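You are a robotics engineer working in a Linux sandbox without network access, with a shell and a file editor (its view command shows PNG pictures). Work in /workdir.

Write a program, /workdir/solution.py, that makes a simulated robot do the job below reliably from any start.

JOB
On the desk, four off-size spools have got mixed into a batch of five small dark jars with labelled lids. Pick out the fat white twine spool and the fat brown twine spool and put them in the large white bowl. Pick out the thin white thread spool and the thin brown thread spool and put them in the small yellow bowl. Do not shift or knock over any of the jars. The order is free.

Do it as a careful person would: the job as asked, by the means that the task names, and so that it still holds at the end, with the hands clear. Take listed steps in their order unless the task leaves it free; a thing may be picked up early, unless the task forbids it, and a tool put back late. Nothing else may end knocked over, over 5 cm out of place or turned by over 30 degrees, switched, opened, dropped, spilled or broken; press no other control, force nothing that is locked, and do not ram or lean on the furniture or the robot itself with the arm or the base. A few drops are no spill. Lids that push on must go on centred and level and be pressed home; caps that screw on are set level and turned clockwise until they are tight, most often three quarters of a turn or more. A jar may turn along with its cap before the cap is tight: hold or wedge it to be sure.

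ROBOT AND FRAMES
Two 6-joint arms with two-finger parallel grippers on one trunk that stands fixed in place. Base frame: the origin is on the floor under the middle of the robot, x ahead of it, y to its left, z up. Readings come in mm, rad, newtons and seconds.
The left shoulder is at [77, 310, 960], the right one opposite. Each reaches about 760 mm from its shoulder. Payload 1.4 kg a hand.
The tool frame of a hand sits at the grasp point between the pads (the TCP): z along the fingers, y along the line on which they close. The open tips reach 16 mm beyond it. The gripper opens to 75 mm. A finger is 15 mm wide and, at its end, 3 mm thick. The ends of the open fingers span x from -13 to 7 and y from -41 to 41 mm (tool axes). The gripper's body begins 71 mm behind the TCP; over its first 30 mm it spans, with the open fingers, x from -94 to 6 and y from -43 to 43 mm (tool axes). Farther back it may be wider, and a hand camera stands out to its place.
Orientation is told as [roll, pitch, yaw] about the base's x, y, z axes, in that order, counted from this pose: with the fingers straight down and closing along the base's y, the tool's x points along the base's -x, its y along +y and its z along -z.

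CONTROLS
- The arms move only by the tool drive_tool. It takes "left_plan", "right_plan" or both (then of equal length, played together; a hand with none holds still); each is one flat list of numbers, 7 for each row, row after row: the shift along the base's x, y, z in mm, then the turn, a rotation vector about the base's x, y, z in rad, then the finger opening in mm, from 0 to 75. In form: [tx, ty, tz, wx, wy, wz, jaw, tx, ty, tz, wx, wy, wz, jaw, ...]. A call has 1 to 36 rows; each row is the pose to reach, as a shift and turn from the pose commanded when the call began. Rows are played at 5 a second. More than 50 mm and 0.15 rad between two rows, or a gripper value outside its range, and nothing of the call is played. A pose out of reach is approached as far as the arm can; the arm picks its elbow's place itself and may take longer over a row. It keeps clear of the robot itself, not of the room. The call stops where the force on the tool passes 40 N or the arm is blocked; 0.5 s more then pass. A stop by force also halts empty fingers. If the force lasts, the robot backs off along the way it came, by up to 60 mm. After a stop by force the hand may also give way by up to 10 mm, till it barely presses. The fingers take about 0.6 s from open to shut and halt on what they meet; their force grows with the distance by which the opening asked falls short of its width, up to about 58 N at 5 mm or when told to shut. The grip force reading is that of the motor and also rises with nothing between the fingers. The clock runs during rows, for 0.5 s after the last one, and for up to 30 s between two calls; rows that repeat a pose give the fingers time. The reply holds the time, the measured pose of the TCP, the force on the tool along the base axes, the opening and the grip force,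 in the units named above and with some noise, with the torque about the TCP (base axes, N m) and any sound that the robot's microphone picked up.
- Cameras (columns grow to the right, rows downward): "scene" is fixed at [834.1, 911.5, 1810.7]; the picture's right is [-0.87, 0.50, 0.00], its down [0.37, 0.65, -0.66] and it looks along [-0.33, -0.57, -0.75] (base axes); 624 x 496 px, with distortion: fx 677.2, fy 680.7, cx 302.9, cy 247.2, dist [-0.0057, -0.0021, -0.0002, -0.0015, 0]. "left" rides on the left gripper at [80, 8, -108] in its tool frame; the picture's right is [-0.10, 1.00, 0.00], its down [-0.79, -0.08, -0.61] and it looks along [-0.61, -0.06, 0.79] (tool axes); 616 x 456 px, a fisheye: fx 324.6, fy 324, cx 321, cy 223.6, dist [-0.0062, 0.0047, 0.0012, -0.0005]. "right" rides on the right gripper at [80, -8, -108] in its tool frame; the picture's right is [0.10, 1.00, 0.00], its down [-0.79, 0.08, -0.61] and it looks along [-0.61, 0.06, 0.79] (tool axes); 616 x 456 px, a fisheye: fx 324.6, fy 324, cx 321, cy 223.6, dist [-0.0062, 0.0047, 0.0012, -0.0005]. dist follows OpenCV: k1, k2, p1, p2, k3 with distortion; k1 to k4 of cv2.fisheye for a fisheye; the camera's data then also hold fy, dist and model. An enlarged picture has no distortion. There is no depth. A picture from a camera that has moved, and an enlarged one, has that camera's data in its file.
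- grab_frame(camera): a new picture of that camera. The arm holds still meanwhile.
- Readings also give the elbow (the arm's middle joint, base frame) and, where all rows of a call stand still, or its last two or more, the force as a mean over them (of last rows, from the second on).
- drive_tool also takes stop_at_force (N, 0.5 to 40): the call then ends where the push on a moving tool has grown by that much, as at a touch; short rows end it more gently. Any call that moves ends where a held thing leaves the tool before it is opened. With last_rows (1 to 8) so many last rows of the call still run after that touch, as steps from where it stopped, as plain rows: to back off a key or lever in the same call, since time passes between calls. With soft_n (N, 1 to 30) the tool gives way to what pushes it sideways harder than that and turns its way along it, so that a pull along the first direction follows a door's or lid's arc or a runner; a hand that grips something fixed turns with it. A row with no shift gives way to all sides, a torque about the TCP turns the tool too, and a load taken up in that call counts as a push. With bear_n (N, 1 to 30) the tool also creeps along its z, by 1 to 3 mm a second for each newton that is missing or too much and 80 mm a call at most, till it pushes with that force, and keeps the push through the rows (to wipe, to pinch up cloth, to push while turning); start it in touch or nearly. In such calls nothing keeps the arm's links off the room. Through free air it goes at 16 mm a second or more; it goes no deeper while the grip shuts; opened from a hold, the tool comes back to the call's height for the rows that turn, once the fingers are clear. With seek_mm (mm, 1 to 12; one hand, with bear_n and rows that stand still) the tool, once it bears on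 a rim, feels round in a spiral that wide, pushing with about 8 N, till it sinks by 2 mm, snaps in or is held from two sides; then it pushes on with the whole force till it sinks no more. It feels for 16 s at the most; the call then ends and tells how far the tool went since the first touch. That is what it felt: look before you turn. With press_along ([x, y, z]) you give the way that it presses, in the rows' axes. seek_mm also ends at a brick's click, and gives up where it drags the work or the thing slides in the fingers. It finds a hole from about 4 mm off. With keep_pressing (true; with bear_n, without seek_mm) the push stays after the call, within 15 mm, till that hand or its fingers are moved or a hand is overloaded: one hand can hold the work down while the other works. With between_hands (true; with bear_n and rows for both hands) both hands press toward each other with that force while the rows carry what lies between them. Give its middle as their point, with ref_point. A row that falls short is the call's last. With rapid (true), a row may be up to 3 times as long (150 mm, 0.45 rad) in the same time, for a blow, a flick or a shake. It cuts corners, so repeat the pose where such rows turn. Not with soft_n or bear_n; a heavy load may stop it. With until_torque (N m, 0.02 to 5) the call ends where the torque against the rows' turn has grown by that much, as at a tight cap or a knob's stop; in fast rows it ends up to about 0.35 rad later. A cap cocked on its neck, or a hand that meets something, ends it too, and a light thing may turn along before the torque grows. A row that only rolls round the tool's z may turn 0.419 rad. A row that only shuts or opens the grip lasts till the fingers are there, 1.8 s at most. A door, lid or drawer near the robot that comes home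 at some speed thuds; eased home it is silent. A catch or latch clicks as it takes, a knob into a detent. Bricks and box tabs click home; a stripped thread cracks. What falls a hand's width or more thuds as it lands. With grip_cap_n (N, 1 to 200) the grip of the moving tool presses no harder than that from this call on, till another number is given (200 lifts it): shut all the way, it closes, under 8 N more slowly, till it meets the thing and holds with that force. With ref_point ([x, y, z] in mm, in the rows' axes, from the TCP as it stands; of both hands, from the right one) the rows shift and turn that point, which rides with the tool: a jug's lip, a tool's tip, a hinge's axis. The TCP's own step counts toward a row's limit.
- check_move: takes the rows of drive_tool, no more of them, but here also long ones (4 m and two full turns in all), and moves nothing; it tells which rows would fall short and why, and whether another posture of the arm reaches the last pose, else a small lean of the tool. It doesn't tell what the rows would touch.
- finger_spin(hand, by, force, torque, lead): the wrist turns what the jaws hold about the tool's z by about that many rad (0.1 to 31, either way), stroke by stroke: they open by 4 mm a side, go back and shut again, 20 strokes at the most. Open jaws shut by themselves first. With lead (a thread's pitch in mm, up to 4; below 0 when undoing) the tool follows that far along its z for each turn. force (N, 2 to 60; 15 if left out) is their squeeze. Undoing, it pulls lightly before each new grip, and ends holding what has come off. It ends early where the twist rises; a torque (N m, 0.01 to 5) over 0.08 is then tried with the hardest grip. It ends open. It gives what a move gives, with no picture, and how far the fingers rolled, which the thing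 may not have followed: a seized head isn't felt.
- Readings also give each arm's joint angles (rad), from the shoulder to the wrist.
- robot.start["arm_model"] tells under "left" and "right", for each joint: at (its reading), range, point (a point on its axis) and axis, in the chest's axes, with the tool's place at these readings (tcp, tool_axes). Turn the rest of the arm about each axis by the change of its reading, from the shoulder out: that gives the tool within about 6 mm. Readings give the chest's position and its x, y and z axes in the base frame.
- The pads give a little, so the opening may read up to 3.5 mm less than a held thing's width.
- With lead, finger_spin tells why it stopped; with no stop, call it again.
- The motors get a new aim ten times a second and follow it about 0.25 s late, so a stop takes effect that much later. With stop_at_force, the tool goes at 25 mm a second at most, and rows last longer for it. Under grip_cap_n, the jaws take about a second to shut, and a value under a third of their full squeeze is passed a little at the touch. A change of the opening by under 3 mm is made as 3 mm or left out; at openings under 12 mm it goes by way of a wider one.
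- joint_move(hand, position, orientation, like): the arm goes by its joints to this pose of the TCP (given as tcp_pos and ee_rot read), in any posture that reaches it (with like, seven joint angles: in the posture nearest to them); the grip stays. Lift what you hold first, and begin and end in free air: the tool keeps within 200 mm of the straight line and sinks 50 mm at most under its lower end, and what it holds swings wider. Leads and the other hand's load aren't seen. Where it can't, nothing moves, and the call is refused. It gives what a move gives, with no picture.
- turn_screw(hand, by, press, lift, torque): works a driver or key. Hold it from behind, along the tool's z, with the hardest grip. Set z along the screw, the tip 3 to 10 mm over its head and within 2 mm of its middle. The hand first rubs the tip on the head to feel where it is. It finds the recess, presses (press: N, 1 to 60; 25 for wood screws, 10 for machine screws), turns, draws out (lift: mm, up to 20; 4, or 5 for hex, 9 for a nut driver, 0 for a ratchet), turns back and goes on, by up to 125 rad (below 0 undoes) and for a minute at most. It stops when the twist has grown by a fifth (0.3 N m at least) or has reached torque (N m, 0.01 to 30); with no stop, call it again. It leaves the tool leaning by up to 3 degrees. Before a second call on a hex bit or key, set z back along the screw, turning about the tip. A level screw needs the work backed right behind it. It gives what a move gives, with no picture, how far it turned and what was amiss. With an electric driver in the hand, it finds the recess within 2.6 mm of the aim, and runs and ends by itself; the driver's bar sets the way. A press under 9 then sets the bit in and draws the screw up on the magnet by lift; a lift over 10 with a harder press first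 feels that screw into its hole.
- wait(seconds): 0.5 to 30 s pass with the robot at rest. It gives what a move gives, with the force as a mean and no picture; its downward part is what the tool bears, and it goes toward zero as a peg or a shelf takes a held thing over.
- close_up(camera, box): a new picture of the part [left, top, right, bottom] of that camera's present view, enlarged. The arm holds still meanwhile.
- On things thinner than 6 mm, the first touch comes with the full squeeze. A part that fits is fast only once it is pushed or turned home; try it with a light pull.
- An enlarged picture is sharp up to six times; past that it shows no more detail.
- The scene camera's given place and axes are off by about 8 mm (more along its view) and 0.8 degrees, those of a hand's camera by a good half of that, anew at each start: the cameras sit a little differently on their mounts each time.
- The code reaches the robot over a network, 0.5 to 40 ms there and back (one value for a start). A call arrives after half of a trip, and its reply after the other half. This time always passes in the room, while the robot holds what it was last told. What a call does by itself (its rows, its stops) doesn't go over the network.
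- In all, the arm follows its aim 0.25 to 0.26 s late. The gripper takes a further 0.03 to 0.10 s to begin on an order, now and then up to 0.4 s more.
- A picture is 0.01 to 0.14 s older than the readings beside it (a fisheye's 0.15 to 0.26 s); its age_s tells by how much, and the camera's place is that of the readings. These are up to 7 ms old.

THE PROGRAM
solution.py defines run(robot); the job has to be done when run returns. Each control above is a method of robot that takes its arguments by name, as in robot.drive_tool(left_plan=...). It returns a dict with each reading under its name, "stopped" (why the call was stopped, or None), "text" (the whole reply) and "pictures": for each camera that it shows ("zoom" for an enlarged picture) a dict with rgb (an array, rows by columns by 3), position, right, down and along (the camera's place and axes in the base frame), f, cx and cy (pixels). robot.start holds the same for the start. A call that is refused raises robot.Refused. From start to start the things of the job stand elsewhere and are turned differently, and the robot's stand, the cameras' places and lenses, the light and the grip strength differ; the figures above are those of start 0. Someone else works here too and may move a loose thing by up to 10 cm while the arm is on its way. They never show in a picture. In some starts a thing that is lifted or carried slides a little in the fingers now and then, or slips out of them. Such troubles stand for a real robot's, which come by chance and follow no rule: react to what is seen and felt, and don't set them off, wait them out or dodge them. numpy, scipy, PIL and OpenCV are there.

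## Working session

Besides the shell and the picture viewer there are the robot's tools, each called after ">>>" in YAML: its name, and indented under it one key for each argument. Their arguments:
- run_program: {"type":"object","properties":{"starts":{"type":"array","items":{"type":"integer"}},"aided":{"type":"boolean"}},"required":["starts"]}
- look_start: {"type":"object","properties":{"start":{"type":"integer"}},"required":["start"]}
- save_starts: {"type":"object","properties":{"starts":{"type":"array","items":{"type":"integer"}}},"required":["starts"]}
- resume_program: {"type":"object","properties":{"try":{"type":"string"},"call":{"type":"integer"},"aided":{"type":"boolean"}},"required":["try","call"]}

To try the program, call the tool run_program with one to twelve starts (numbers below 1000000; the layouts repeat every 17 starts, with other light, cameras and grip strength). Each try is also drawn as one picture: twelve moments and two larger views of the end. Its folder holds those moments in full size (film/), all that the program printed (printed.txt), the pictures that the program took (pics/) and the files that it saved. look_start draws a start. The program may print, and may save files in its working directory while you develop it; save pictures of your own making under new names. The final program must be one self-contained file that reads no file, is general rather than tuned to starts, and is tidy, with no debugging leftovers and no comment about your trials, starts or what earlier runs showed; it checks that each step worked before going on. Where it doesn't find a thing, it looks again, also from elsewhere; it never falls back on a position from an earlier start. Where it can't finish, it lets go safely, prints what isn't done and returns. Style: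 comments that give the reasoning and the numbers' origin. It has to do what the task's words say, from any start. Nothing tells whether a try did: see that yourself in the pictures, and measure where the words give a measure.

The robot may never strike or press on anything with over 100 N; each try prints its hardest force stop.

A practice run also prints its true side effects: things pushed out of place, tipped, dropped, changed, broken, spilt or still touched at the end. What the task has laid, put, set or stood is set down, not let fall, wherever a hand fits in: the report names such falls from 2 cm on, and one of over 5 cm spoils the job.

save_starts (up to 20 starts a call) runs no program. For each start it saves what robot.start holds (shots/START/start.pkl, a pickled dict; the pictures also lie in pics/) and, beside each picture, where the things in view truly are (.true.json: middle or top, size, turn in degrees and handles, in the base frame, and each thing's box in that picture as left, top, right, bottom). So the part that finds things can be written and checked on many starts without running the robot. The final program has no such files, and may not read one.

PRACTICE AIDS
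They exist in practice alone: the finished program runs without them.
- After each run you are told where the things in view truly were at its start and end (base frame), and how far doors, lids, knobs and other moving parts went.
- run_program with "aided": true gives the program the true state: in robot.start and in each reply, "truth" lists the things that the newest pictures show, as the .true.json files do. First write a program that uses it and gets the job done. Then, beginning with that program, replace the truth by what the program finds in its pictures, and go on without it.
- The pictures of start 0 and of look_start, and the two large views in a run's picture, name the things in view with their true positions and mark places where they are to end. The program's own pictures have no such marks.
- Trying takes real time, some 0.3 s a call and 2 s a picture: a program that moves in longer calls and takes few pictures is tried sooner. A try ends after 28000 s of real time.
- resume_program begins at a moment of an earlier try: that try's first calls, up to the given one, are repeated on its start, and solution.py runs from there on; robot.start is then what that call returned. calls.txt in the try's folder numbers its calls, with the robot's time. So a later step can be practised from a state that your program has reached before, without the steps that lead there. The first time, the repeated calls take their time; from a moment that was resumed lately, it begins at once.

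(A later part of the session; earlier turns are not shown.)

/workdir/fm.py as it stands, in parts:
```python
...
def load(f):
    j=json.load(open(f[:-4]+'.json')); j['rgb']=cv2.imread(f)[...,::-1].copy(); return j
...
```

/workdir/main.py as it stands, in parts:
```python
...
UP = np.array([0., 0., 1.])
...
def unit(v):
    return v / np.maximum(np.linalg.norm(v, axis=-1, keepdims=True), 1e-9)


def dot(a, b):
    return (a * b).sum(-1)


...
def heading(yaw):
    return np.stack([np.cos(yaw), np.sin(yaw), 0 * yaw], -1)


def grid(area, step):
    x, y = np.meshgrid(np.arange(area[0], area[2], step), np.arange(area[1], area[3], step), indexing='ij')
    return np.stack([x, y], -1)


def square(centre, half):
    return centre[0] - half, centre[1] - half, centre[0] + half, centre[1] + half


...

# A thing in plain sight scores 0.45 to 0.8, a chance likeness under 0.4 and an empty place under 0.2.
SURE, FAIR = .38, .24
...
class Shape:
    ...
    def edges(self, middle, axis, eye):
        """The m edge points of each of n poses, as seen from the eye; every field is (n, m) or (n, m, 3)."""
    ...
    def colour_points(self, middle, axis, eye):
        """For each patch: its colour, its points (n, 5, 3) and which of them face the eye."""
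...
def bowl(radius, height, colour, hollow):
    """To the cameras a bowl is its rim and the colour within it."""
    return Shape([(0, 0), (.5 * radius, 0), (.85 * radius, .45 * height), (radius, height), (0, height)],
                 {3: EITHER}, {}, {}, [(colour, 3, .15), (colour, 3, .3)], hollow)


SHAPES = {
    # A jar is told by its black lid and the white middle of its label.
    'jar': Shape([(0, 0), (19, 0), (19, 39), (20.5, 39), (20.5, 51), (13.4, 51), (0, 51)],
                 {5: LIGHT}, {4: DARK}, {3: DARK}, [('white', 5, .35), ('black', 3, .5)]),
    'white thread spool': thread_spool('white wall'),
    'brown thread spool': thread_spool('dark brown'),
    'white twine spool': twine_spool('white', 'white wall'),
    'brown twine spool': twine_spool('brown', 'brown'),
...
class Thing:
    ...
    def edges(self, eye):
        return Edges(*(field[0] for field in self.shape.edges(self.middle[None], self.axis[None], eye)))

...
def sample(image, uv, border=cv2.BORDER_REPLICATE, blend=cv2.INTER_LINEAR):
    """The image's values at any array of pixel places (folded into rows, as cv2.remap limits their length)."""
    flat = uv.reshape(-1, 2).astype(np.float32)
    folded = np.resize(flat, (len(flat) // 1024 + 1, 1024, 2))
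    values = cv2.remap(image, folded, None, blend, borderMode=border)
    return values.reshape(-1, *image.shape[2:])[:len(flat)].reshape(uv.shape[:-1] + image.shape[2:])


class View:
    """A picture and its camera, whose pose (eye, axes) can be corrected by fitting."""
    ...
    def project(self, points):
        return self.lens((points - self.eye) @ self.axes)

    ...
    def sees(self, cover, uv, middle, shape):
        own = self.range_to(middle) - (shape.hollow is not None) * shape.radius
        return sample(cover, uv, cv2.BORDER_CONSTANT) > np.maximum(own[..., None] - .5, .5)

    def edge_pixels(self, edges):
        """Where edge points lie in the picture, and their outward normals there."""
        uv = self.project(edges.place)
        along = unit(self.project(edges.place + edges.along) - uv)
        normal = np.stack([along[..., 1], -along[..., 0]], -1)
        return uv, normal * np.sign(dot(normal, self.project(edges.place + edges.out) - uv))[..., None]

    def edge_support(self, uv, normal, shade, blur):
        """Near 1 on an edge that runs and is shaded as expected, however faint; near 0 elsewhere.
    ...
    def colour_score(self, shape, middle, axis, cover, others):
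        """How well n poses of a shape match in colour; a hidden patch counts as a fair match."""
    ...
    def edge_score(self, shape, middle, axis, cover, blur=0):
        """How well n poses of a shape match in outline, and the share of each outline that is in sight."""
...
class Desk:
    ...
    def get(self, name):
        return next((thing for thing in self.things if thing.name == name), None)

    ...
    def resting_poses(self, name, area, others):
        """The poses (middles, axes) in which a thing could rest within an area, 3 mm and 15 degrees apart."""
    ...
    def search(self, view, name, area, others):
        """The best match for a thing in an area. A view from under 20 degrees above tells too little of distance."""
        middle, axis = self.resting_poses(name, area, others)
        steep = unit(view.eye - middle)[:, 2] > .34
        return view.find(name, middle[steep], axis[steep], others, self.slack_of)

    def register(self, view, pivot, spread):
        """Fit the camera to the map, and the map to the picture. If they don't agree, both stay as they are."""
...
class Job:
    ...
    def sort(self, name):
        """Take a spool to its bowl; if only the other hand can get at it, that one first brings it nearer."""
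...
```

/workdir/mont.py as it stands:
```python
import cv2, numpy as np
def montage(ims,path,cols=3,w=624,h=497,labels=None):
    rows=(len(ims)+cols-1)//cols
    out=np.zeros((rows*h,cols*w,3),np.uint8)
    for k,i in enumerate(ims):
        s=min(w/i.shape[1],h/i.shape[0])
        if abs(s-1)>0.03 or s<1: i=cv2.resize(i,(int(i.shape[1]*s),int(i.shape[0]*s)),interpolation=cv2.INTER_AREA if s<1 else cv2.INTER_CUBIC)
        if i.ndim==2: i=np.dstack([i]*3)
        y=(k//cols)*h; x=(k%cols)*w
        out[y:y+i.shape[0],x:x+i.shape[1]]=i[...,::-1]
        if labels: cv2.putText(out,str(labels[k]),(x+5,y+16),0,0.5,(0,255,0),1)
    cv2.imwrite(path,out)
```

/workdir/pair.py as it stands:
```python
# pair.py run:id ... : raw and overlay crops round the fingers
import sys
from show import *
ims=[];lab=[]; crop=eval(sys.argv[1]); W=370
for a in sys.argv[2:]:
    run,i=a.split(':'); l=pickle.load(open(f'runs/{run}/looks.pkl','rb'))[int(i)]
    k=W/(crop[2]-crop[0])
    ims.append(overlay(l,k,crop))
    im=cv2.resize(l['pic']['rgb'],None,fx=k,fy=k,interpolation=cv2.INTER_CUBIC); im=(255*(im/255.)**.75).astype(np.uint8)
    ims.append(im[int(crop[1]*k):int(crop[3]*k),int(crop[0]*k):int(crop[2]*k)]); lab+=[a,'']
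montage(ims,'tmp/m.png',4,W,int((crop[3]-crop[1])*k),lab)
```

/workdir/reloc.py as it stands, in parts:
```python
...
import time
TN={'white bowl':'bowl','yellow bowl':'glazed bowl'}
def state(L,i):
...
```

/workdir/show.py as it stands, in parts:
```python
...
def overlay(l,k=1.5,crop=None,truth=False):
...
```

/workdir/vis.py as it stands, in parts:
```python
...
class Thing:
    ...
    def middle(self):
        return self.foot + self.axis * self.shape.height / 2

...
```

View /workdir/tmp/m.png

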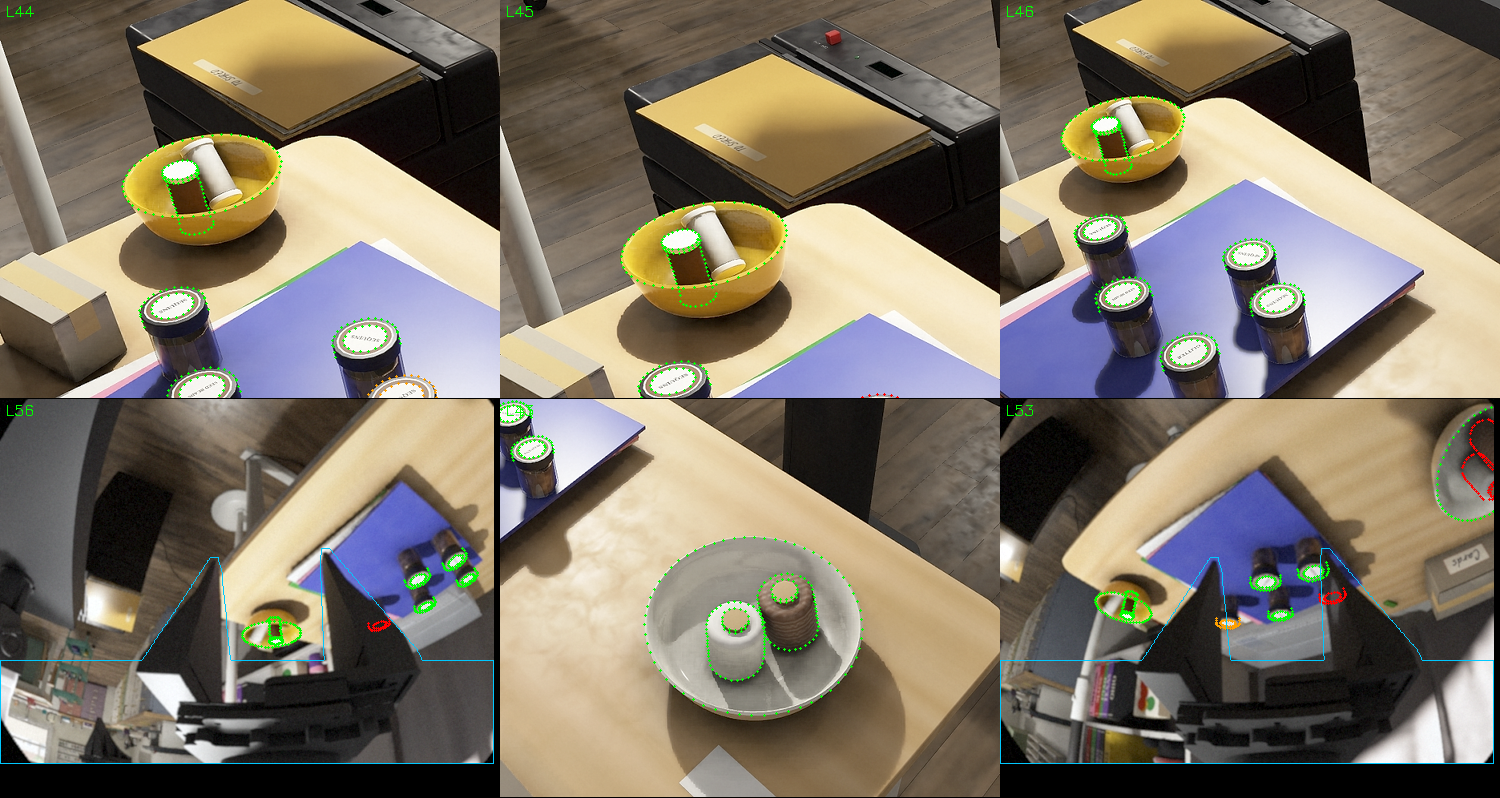

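```bash
cd /workdir && cat > t20.py <<'E'
from reloc import *
L=pickle.load(open('runs/015_start203/looks.pkl','rb'))
d,v,l=state(L,44); print([t for t in l['truth'] if 'thread' in t['name']])
print(d.register(v,l['pivot'],l['spreads'][0])); bowl=d.get('yellow bowl'); print(bowl.middle, d.get('brown thread spool').middle)
name='white thread spool'
m=d.search(v,name,square(bowl.middle,60),d.things); print(m and (m.middle.round(),m.axis.round(2),m.score))
mid,ax=d.resting_poses(name,square(bowl.middle,60),d.things); print(len(mid))
cover=v.cover(d.things); sh=SHAPES[name]
c=v.colour_score(sh,mid,ax,cover,d.things); e=v.edge_score(sh,mid,ax,cover,3)[0]
for i in np.argsort(-e)[:6]: print(mid[i].round(),ax[i].round(2),round(e[i],2),round(c[i],2))
print()
for i in np.argsort(-e*np.sqrt(c))[:6]: print(mid[i].round(),ax[i].round(2),round(e[i],2),round(c[i],2))
i=e.argmax()
for colour,points,facing in sh.colour_points(mid[i:i+1],ax[i:i+1],v.eye):
    lab=sample(v.lab,v.project(points))[0]; print(colour,facing,np.c_[lab[:,0],100*lab[:,1:]/(lab[:,:1]+16)].round().tolist())
L=pickle.load(open('runs/015_start206/looks.pkl','rb'))
E
python t20.py; python show.py 015_start206 5,6,8,24
```

```text
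[{'name': 'thread spool', 'centre': [558.0, -306.0, 793.0], 'size': [27.0, 27.0, 52.0], 'yaw': -24.0, 'tilt': 0, 'foot_top_z': [767.0, 819.0]}, {'name': 'thread spool', 'centre': [528.0, -322.0, 794.0], 'size': [27.0, 27.0, 52.0], 'yaw': 11.0, 'tilt': 46, 'foot_top_z': [763.0, 825.0]}]
True
[ 537.17810407 -304.43039756  785.5       ] [ 551.71295577 -310.03573765  793.26277935]
(array([ 519., -321.,  800.]), array([0.33, 0.62, 0.71]), np.float64(0.2674179820369193))
47412
[ 543. -313.  794.] [0.35 0.61 0.71] 0.24 0.73
[ 543. -310.  794.] [0.35 0.61 0.71] 0.23 0.73
[ 552. -307.  794.] [0. 0. 1.] 0.23 0.05
[ 540. -319.  794.] [0.35 0.61 0.71] 0.23 0.73
[ 540. -316.  794.] [0.35 0.61 0.71] 0.21 0.73
[ 543. -307.  794.] [0.35 0.61 0.71] 0.21 0.73

[ 543. -313.  794.] [0.35 0.61 0.71] 0.24 0.73
[ 543. -310.  794.] [0.35 0.61 0.71] 0.23 0.73
[ 540. -319.  794.] [0.35 0.61 0.71] 0.23 0.73
[ 519. -319.  800.] [-0.26 -0.97  0.  ] 0.2 0.88
[ 519. -319.  800.] [0.35 0.61 0.71] 0.19 0.94
[ 540. -316.  794.] [0.35 0.61 0.71] 0.21 0.73
white [[ True  True  True  True  True]] [[66.0, 5.0, 50.0], [12.0, 41.0, 58.0], [14.0, 46.0, 62.0], [18.0, 38.0, 60.0], [91.0, -1.0, 10.0]]
white wall [[False False  True False False]] [[11.0, 44.0, 58.0], [13.0, 45.0, 63.0], [11.0, 32.0, 48.0], [29.0, 9.0, 41.0], [22.0, 10.0, 44.0]]
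white wall [[False False  True False False]] [[12.0, 44.0, 59.0], [13.0, 46.0, 62.0], [15.0, 42.0, 61.0], [15.0, 14.0, 49.0], [20.0, 16.0, 57.0]]
```

View /workdir/tmp/m.png

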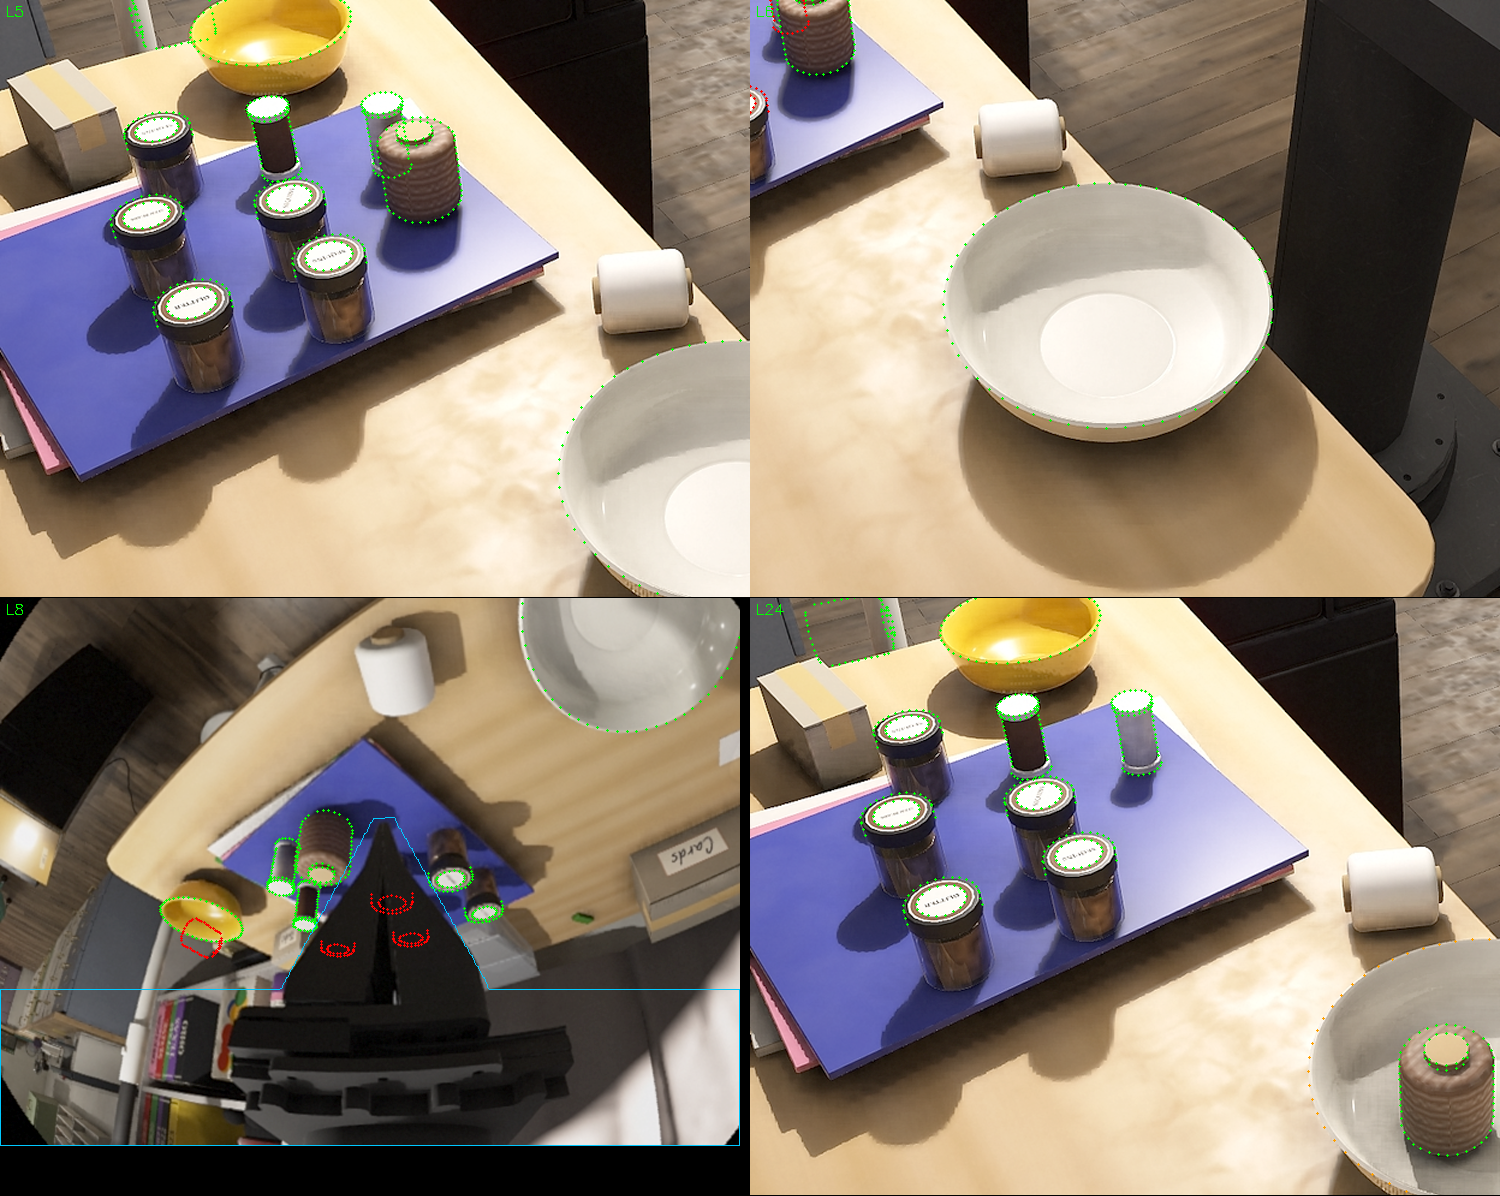

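```bash
cd /workdir && cat > t20.py <<'E'
from reloc import *
def probe(run,i,name,centre,tilt):
    L=pickle.load(open(f'runs/{run}/looks.pkl','rb'))
    d,v,l=state(L,i); d.register(v,l['pivot'],l['spreads'][0])
    cover=v.cover(d.things); sh=SHAPES[name]
    xy=grid(square(centre,24),2).reshape(-1,2); best=[]
    for yaw in np.radians(np.arange(0,360,5)):
        mid=np.insert(xy,2,centre[2],1); ax=0*mid+np.sin(tilt)*heading(yaw)+np.cos(tilt)*UP
        e=v.edge_score(sh,mid,ax,cover,1)[0]; k=e.argmax(); best.append((e[k],mid[k],ax[k]))
    best.sort(key=lambda b:-b[0])
    for e,m,a in best[:3]:
        print(run,m,a.round(2),[round(float(v.edge_score(sh,m[None],a[None],cover,b)[0][0]),2) for b in (0,1,2,3,4)],'in sight',v.edge_score(sh,m[None],a[None],cover)[1].round(2),'col',v.colour_score(sh,m[None],a[None],cover,d.things).round(2), 'scale',v.f[0]/np.linalg.norm(m-v.eye))
    for colour,points,facing in sh.colour_points(m[None],a[None],v.eye):
        lab=sample(v.lab,v.project(points))[0]; print(colour,facing,np.c_[lab[:,0],100*lab[:,1:]/(lab[:,:1]+16)].round().tolist())
    mid,ax=d.resting_poses(name,square(m,6),d.things); k=ax@a>.95
    print(np.c_[mid[k],ax[k]].round(2)[:3]); print('coarse',v.edge_score(sh,mid,ax,cover,3)[0].max())
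probe('015_start203',44,'white thread spool',np.array([522,-325,794.]),np.radians(46))
probe('015_start206',5,'white twine spool',np.array([446,76,784.]),np.radians(90))
E
python t20.py
```

```text
015_start203 [ 542. -321.  794.] [0.3  0.65 0.69] [0.3, 0.3, 0.27, 0.23, 0.21] in sight [0.33] col [0.73] scale 1.4489365275850852
015_start203 [ 544. -311.  794.] [0.36 0.62 0.69] [0.3, 0.29, 0.27, 0.24, 0.21] in sight [0.39] col [0.73] scale 1.459331554908076
015_start203 [ 514. -331.  794.] [0.41 0.59 0.69] [0.28, 0.25, 0.22, 0.19, 0.17] in sight [0.87] col [0.96] scale 1.428758632927419
white [[ True  True  True  True  True]] [[80.0, 0.0, 10.0], [75.0, 1.0, 11.0], [91.0, -0.0, 6.0], [90.0, -1.0, 5.0], [93.0, -1.0, 5.0]]
white wall [[False  True  True  True False]] [[83.0, -0.0, 11.0], [85.0, -0.0, 9.0], [79.0, -0.0, 12.0], [27.0, 19.0, 74.0], [24.0, 25.0, 77.0]]
white wall [[False  True  True  True False]] [[80.0, 0.0, 12.0], [88.0, -0.0, 8.0], [85.0, -0.0, 9.0], [45.0, 4.0, 22.0], [18.0, 26.0, 72.0]]
[]
coarse 0.13359747099755112
015_start206 [454.  78. 784.] [-0.91  0.42  0.  ] [0.54, 0.42, 0.31, 0.25, 0.21] in sight [1.] col [0.8] scale 1.3209955201194727
015_start206 [454.  78. 784.] [ 0.91 -0.42  0.  ] [0.48, 0.39, 0.29, 0.24, 0.2] in sight [1.] col [0.8] scale 1.3209955201194727
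015_start206 [456.  78. 784.] [-0.94  0.34  0.  ] [0.37, 0.34, 0.27, 0.23, 0.2] in sight [1.] col [0.8] scale 1.3219995109369758
tan [[False False False False False]] [[56.0, 4.0, 17.0], [57.0, 6.0, 27.0], [27.0, 11.0, 35.0], [27.0, 12.0, 35.0], [45.0, 5.0, 19.0]]
white [[False False False False False]] [[92.0, 1.0, 6.0], [95.0, 1.0, 5.0], [54.0, 3.0, 15.0], [50.0, 9.0, 28.0], [58.0, 6.0, 20.0]]
white wall [[ True  True  True  True  True]] [[99.0, -0.0, 4.0], [87.0, 2.0, 6.0], [66.0, 3.0, 10.0], [62.0, 5.0, 18.0], [49.0, 10.0, 29.0]]
white wall [[ True  True  True  True  True]] [[99.0, -0.0, 4.0], [87.0, 2.0, 6.0], [66.0, 3.0, 10.0], [61.0, 5.0, 18.0], [50.0, 9.0, 26.0]]
[[ 4.500e+02  7.200e+01  7.845e+02 -8.700e-01  5.000e-01  0.000e+00]
 [ 4.500e+02  7.500e+01  7.845e+02 -8.700e-01  5.000e-01  0.000e+00]
 [ 4.500e+02  7.800e+01  7.845e+02 -8.700e-01  5.000e-01  0.000e+00]]
coarse 0.22588799096116513
```

```bash
cd /workdir && cat > t21.py <<'E'
from reloc import *
L=pickle.load(open('runs/015_start203/looks.pkl','rb'))
d,v,l=state(L,44); d.register(v,l['pivot'],l['spreads'][0])
name='white thread spool'; sh=SHAPES[name]; cover=v.cover(d.things)
best=[]
xy=grid(square((522,-325),10),1).reshape(-1,2)
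for yaw in np.radians(np.arange(180,360,5)):
    mid=np.insert(xy,2,794,1); ax=0*mid+np.sin(.8)*heading(yaw)+np.cos(.8)*UP
    e=v.edge_score(sh,mid,ax,cover,1)[0]; k=e.argmax(); best.append((e[k],mid[k],ax[k]))
best.sort(key=lambda b:-b[0]); e,m,a=best[0]; print(e,m,a)
l=dict(l); l['after']=l['after']+[(name,m,a,.3)]
c=v.project(m); crop=(int(c[0]-90),int(c[1]-70),int(c[0]+90),int(c[1]+70))
im=cv2.resize(l['pic']['rgb'],None,fx=4,fy=4,interpolation=cv2.INTER_CUBIC)[crop[1]*4:crop[3]*4,crop[0]*4:crop[2]*4]
montage([overlay(l,4,crop),im],'tmp/m.png',2,720,560,['',''])
E
python t21.py
```

```text
0.2522028140123885 [ 521 -327  794] [-0.0625217  -0.71462633  0.69670671]
```

View /workdir/tmp/m.png

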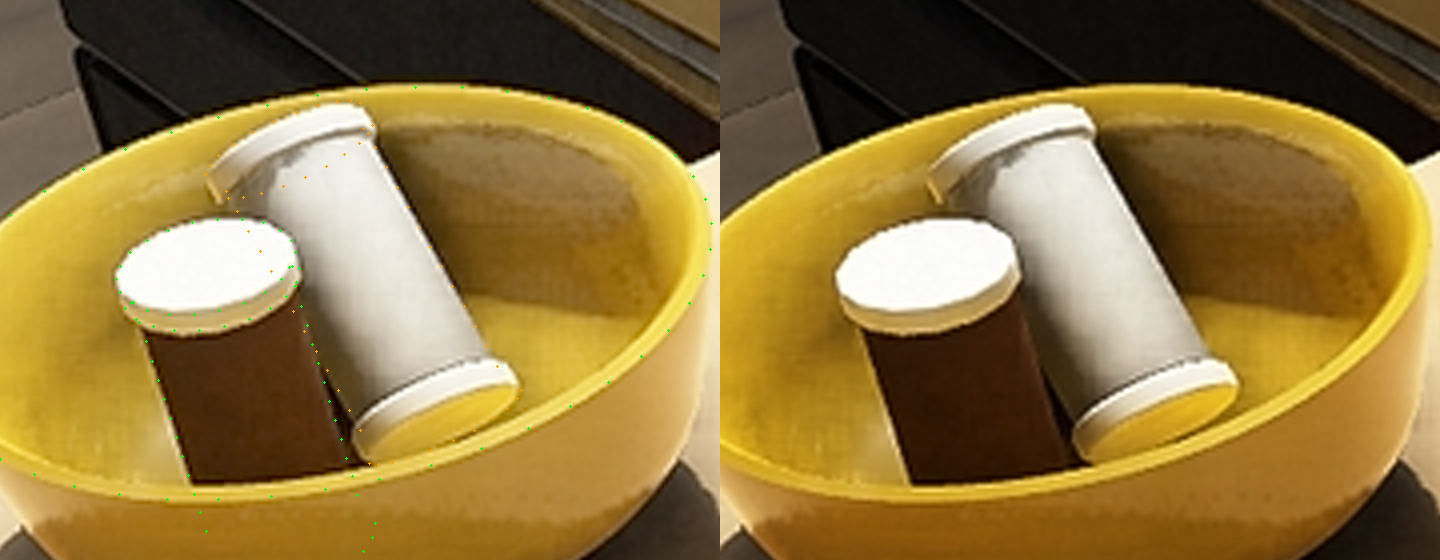

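```bash
cd /workdir && cat > t22.py <<'E'
# collect held looks: (view in tool frame, load, true slide)
import glob,pickle
from main import *
out=[]
for f in sorted(glob.glob('runs/01[0-5]*/looks.pkl')):
    L=pickle.load(open(f,'rb')); first=None
    for i,l in enumerate(L):
        if not l.get('load'):
            if not l['held']: first=None
            continue
        n,m,a,s=l['load']
        if first is None: first=m if s==0 else -10*a
        at=l['position']+l['axes']@first
        T=[t for t in l['truth'] or [] if n.split(' ',1)[1] in t['name'] and np.linalg.norm((t['centre']-at)[:2])<30 and -15<at[2]-t['centre'][2]<44]
        T=sorted(T,key=lambda t:-t['centre'][2])
        if not T or T[0]['centre'][2]<835 or abs((l['axes']@a)[2])<.8: continue
        out.append(dict(run=f.split('/')[1],i=i,pic=l['pic'],mount=l['mount'],name=n,middle=first,axis=a,down=-l['axes'][2],slide=at[2]-T[0]['centre'][2],tilt=T[0]['tilt'],width=l['width'],z=T[0]['centre'][2]))
pickle.dump(out,open('tmp/held.pkl','wb')); s=np.array([o['slide'] for o in out]); print(len(out),np.percentile(s,[0,5,25,50,75,90,95,100]).round(1))
print([(o['run'],o['i'],round(o['slide'])) for o in out if abs(o['slide'])>5])
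E
python t22.py
cat > t23.py <<'E'
import pickle,sys
from main import *
H=pickle.load(open('tmp/held.pkl','rb')); S=np.arange(-10,45,1.)
P=[]
for o in H:
    v=View(o['pic']); v.eye,v.axes=o['mount']; v.blind[int(v.centre[1]+.32*v.f[1]):]=1
    sh=SHAPES[o['name']]; mid=o['middle']+S[:,None]*o['down']; ax=o['axis']+0*mid
    e=sh.edges(mid,ax,v.eye); uv,normal=v.edge_pixels(e); seen=e.shown&v.sees(v.cover([]),uv,mid,sh)
    res={}
    for blur in (1,1.5,2.5):
        sup=v.edge_support(uv,normal,0*e.shade,blur)
        res['all',blur]=(seen*sup).sum(1)/(seen.sum(1)+1)
        w=seen*abs(dot(normal,unit(v.project(e.place+o['down'])-uv)))**2
        res['cross',blur]=(w*sup).sum(1)/(w.sum(1)+1)
    res['old',1.5]=v.edge_score(sh,mid,ax,v.cover([]),1.5)[0]
    P.append(res)
pickle.dump(P,open('tmp/prof.pkl','wb'))
t=np.array([o['slide'] for o in H])
for k in P[0]:
    for pen in (0,.004,.008):
        est=np.array([S[(p[k]-pen*np.minimum(abs(S),13)).argmax()] for p in P]); err=est-t
        print(k,pen,'unslid bad',(abs(err[t<5])>6).sum(),'of',(t<5).sum(),'slid bad',(abs(err[t>=5])>6).sum(),'of',(t>=5).sum(),'median',np.median(err).round(1))
E
python t23.py
```

```text
341 [-5.9 -4.4 -2.6 -0.8  2.1 37.1 38.  39.9]
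[('010_start6', 34, -5), ('011_start101', 5, 15), ('011_start14', 40, 7), ('011_start14', 41, 7), ('011_start16', 39, 8), ('011_start16', 40, 7), ('011_start16', 41, 6), ('011_start16', 42, 6), ('014_start114', 6, -5), ('014_start114', 7, -5), ('014_start114', 41, -5), ('015_start201', 19, 39), ('015_start201', 20, 38), ('015_start201', 21, 38), ('015_start201', 22, 39), ('015_start201', 23, 39), ('015_start201', 24, 38), ('015_start201', 25, 38), ('015_start201', 36, 40), ('015_start201', 37, 37), ('015_start201', 38, 37), ('015_start201', 41, 38), ('015_start201', 42, 37), ('015_start201', 45, 37), ('015_start201', 46, 37), ('015_start201', 47, 37), ('015_start201', 48, 37), ('015_start201', 51, 37), ('015_start201', 55, 39), ('015_start201', 56, 38), ('015_start201', 57, 38), ('015_start201', 60, 38), ('015_start201', 61, 38), ('015_start201', 62, 38), ('015_start201', 65, 38), ('015_start201', 66, 38), ('015_start201', 69, 38), ('015_start201', 70, 37), ('015_start201', 74, 38), ('015_start201', 75, 37), ('015_start201', 76, 38), ('015_start201', 79, 38), ('015_start201', 80, 38), ('015_start201', 83, 38), ('015_start201', 84, 38), ('015_start201', 87, 37), ('015_start201', 88, 38), ('015_start201', 112, 28), ('015_start201', 113, 27), ('015_start201', 114, 29), ('015_start203', 5, 23), ('015_start203', 6, 24), ('015_start203', 7, 23), ('015_start203', 17, 6), ('015_start203', 18, 6), ('015_start203', 19, 5), ('015_start203', 20, 5), ('015_start204', 16, 9), ('015_start204', 17, 10), ('015_start204', 18, 10), ('015_start205', 31, -6), ('015_start205', 32, -6)]
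('all', 1) 0 unslid bad 2 of 285 slid bad 32 of 56 median -0.9
('all', 1) 0.004 unslid bad 1 of 285 slid bad 33 of 56 median -0.9
('all', 1) 0.008 unslid bad 0 of 285 slid bad 33 of 56 median -0.9
('cross', 1) 0 unslid bad 35 of 285 slid bad 30 of 56 median -0.8
('cross', 1) 0.004 unslid bad 22 of 285 slid bad 30 of 56 median -0.8
('cross', 1) 0.008 unslid bad 8 of 285 slid bad 30 of 56 median -0.8
('all', 1.5) 0 unslid bad 3 of 285 slid bad 32 of 56 median -0.9
('all', 1.5) 0.004 unslid bad 1 of 285 slid bad 33 of 56 median -0.9
('all', 1.5) 0.008 unslid bad 0 of 285 slid bad 33 of 56 median -0.9
('cross', 1.5) 0 unslid bad 45 of 285 slid bad 32 of 56 median -0.8
('cross', 1.5) 0.004 unslid bad 24 of 285 slid bad 32 of 56 median -0.8
('cross', 1.5) 0.008 unslid bad 11 of 285 slid bad 34 of 56 median -0.8
('all', 2.5) 0 unslid bad 11 of 285 slid bad 32 of 56 median -0.9
('all', 2.5) 0.004 unslid bad 2 of 285 slid bad 33 of 56 median -0.9
('all', 2.5) 0.008 unslid bad 1 of 285 slid bad 38 of 56 median -0.8
('cross', 2.5) 0 unslid bad 71 of 285 slid bad 35 of 56 median -0.8
('cross', 2.5) 0.004 unslid bad 33 of 285 slid bad 37 of 56 median -0.8
('cross', 2.5) 0.008 unslid bad 16 of 285 slid bad 41 of 56 median -0.9
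('old', 1.5) 0 unslid bad 6 of 285 slid bad 32 of 56 median -0.8
('old', 1.5) 0.004 unslid bad 0 of 285 slid bad 33 of 56 median -0.8
('old', 1.5) 0.008 unslid bad 0 of 285 slid bad 33 of 56 median -0.8
```

```bash
cd /workdir && cat > t24.py <<'E'
import pickle,sys
from main import *
H=pickle.load(open('tmp/held.pkl','rb')); S=np.arange(-10,45,1.); P=pickle.load(open('tmp/prof.pkl','rb'))
for o,p in zip(H,P):
    if o['slide']>5:
        q=p['old',1.5]; k=q.argmax(); print(o['run'],o['i'],'true',round(o['slide']),'tilt',o['tilt'],'z',o['z'],'est',S[k],q[k].round(2),'at0',q[10].round(2),'at true',q[int(round(o['slide']))+8:int(round(o['slide']))+13].max().round(2))
E
python t24.py | head -60; python pair.py "(190,60,450,350)" 015_start201:19 015_start201:21 015_start201:25 015_start201:56 015_start203:5 011_start101:5
```

```text
011_start101 5 true 15 tilt 2 z 852.0 est 14.0 0.38 at0 0.13 at true 0.38
011_start14 40 true 7 tilt 0 z 865.0 est 4.0 0.3 at0 0.21 at true 0.29
011_start14 41 true 7 tilt 0 z 859.0 est 4.0 0.33 at0 0.19 at true 0.3
011_start16 39 true 8 tilt 2 z 860.0 est 4.0 0.32 at0 0.21 at true 0.22
011_start16 40 true 7 tilt 4 z 860.0 est 4.0 0.31 at0 0.19 at true 0.26
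011_start16 41 true 6 tilt 6 z 850.0 est 4.0 0.29 at0 0.19 at true 0.29
011_start16 42 true 6 tilt 4 z 846.0 est 4.0 0.3 at0 0.19 at true 0.3
015_start201 19 true 39 tilt 0 z 843.0 est 38.0 0.36 at0 0.1 at true 0.36
015_start201 20 true 38 tilt 2 z 843.0 est 38.0 0.24 at0 0.11 at true 0.24
015_start201 21 true 38 tilt 2 z 854.0 est 38.0 0.31 at0 0.07 at true 0.31
015_start201 22 true 39 tilt 2 z 846.0 est 37.0 0.32 at0 0.09 at true 0.32
015_start201 23 true 39 tilt 1 z 843.0 est 38.0 0.36 at0 0.18 at true 0.36
015_start201 24 true 38 tilt 2 z 853.0 est 38.0 0.33 at0 0.1 at true 0.33
015_start201 25 true 38 tilt 2 z 841.0 est 38.0 0.35 at0 0.15 at true 0.35
015_start201 36 true 40 tilt 15 z 878.0 est 2.0 0.21 at0 0.19 at true 0.12
015_start201 37 true 37 tilt 19 z 853.0 est 5.0 0.23 at0 0.14 at true 0.18
015_start201 38 true 37 tilt 20 z 840.0 est 4.0 0.2 at0 0.19 at true 0.17
015_start201 41 true 38 tilt 20 z 848.0 est 3.0 0.21 at0 0.19 at true 0.12
015_start201 42 true 37 tilt 21 z 839.0 est 4.0 0.22 at0 0.19 at true 0.18
015_start201 45 true 37 tilt 24 z 852.0 est 5.0 0.22 at0 0.13 at true 0.11
015_start201 46 true 37 tilt 25 z 844.0 est 4.0 0.22 at0 0.14 at true 0.13
015_start201 47 true 37 tilt 25 z 857.0 est 8.0 0.23 at0 0.08 at true 0.13
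015_start201 48 true 37 tilt 25 z 847.0 est 4.0 0.23 at0 0.14 at true 0.13
015_start201 51 true 37 tilt 23 z 849.0 est 4.0 0.22 at0 0.16 at true 0.13
015_start201 55 true 39 tilt 24 z 874.0 est 9.0 0.25 at0 0.06 at true 0.16
015_start201 56 true 38 tilt 25 z 867.0 est 10.0 0.24 at0 0.06 at true 0.22
015_start201 57 true 38 tilt 24 z 843.0 est 24.0 0.28 at0 0.2 at true 0.2
015_start201 60 true 38 tilt 24 z 854.0 est 6.0 0.26 at0 0.13 at true 0.21
015_start201 61 true 38 tilt 24 z 844.0 est 6.0 0.25 at0 0.13 at true 0.18
015_start201 62 true 38 tilt 23 z 841.0 est 23.0 0.26 at0 0.23 at true 0.17
015_start201 65 true 38 tilt 24 z 859.0 est 8.0 0.26 at0 0.07 at true 0.19
015_start201 66 true 38 tilt 24 z 841.0 est 24.0 0.28 at0 0.2 at true 0.2
015_start201 69 true 38 tilt 23 z 852.0 est 4.0 0.26 at0 0.17 at true 0.16
015_start201 70 true 37 tilt 24 z 845.0 est 7.0 0.26 at0 0.12 at true 0.2
015_start201 74 true 38 tilt 24 z 875.0 est 10.0 0.24 at0 0.06 at true 0.18
015_start201 75 true 37 tilt 24 z 852.0 est 8.0 0.23 at0 0.07 at true 0.16
015_start201 76 true 38 tilt 23 z 843.0 est 5.0 0.22 at0 0.15 at true 0.18
015_start201 79 true 38 tilt 25 z 855.0 est 6.0 0.24 at0 0.13 at true 0.16
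015_start201 80 true 38 tilt 26 z 839.0 est 4.0 0.23 at0 0.18 at true 0.15
015_start201 83 true 38 tilt 23 z 854.0 est 4.0 0.24 at0 0.15 at true 0.16
015_start201 84 true 38 tilt 24 z 837.0 est 3.0 0.22 at0 0.22 at true 0.18
015_start201 87 true 37 tilt 23 z 849.0 est 4.0 0.24 at0 0.19 at true 0.15
015_start201 88 true 38 tilt 23 z 836.0 est 2.0 0.22 at0 0.2 at true 0.18
015_start201 112 true 28 tilt 15 z 882.0 est 35.0 0.18 at0 0.07 at true 0.16
015_start201 113 true 27 tilt 16 z 869.0 est 35.0 0.19 at0 0.07 at true 0.16
015_start201 114 true 29 tilt 15 z 843.0 est 35.0 0.2 at0 0.12 at true 0.17
015_start203 5 true 23 tilt 6 z 843.0 est 22.0 0.21 at0 0.08 at true 0.21
015_start203 6 true 24 tilt 4 z 870.0 est 22.0 0.36 at0 0.22 at true 0.36
015_start203 7 true 23 tilt 4 z 842.0 est 23.0 0.31 at0 0.15 at true 0.31
015_start203 17 true 6 tilt 1 z 889.0 est 5.0 0.37 at0 0.25 at true 0.37
015_start203 18 true 6 tilt 1 z 888.0 est 5.0 0.36 at0 0.26 at true 0.36
015_start203 19 true 5 tilt 1 z 873.0 est 5.0 0.36 at0 0.22 at true 0.36
015_start203 20 true 5 tilt 1 z 849.0 est 5.0 0.36 at0 0.18 at true 0.36
015_start204 16 true 9 tilt 3 z 886.0 est 10.0 0.29 at0 0.1 at true 0.29
015_start204 17 true 10 tilt 2 z 870.0 est 10.0 0.28 at0 0.1 at true 0.28
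015_start204 18 true 10 tilt 3 z 853.0 est 10.0 0.29 at0 0.1 at true 0.29
```

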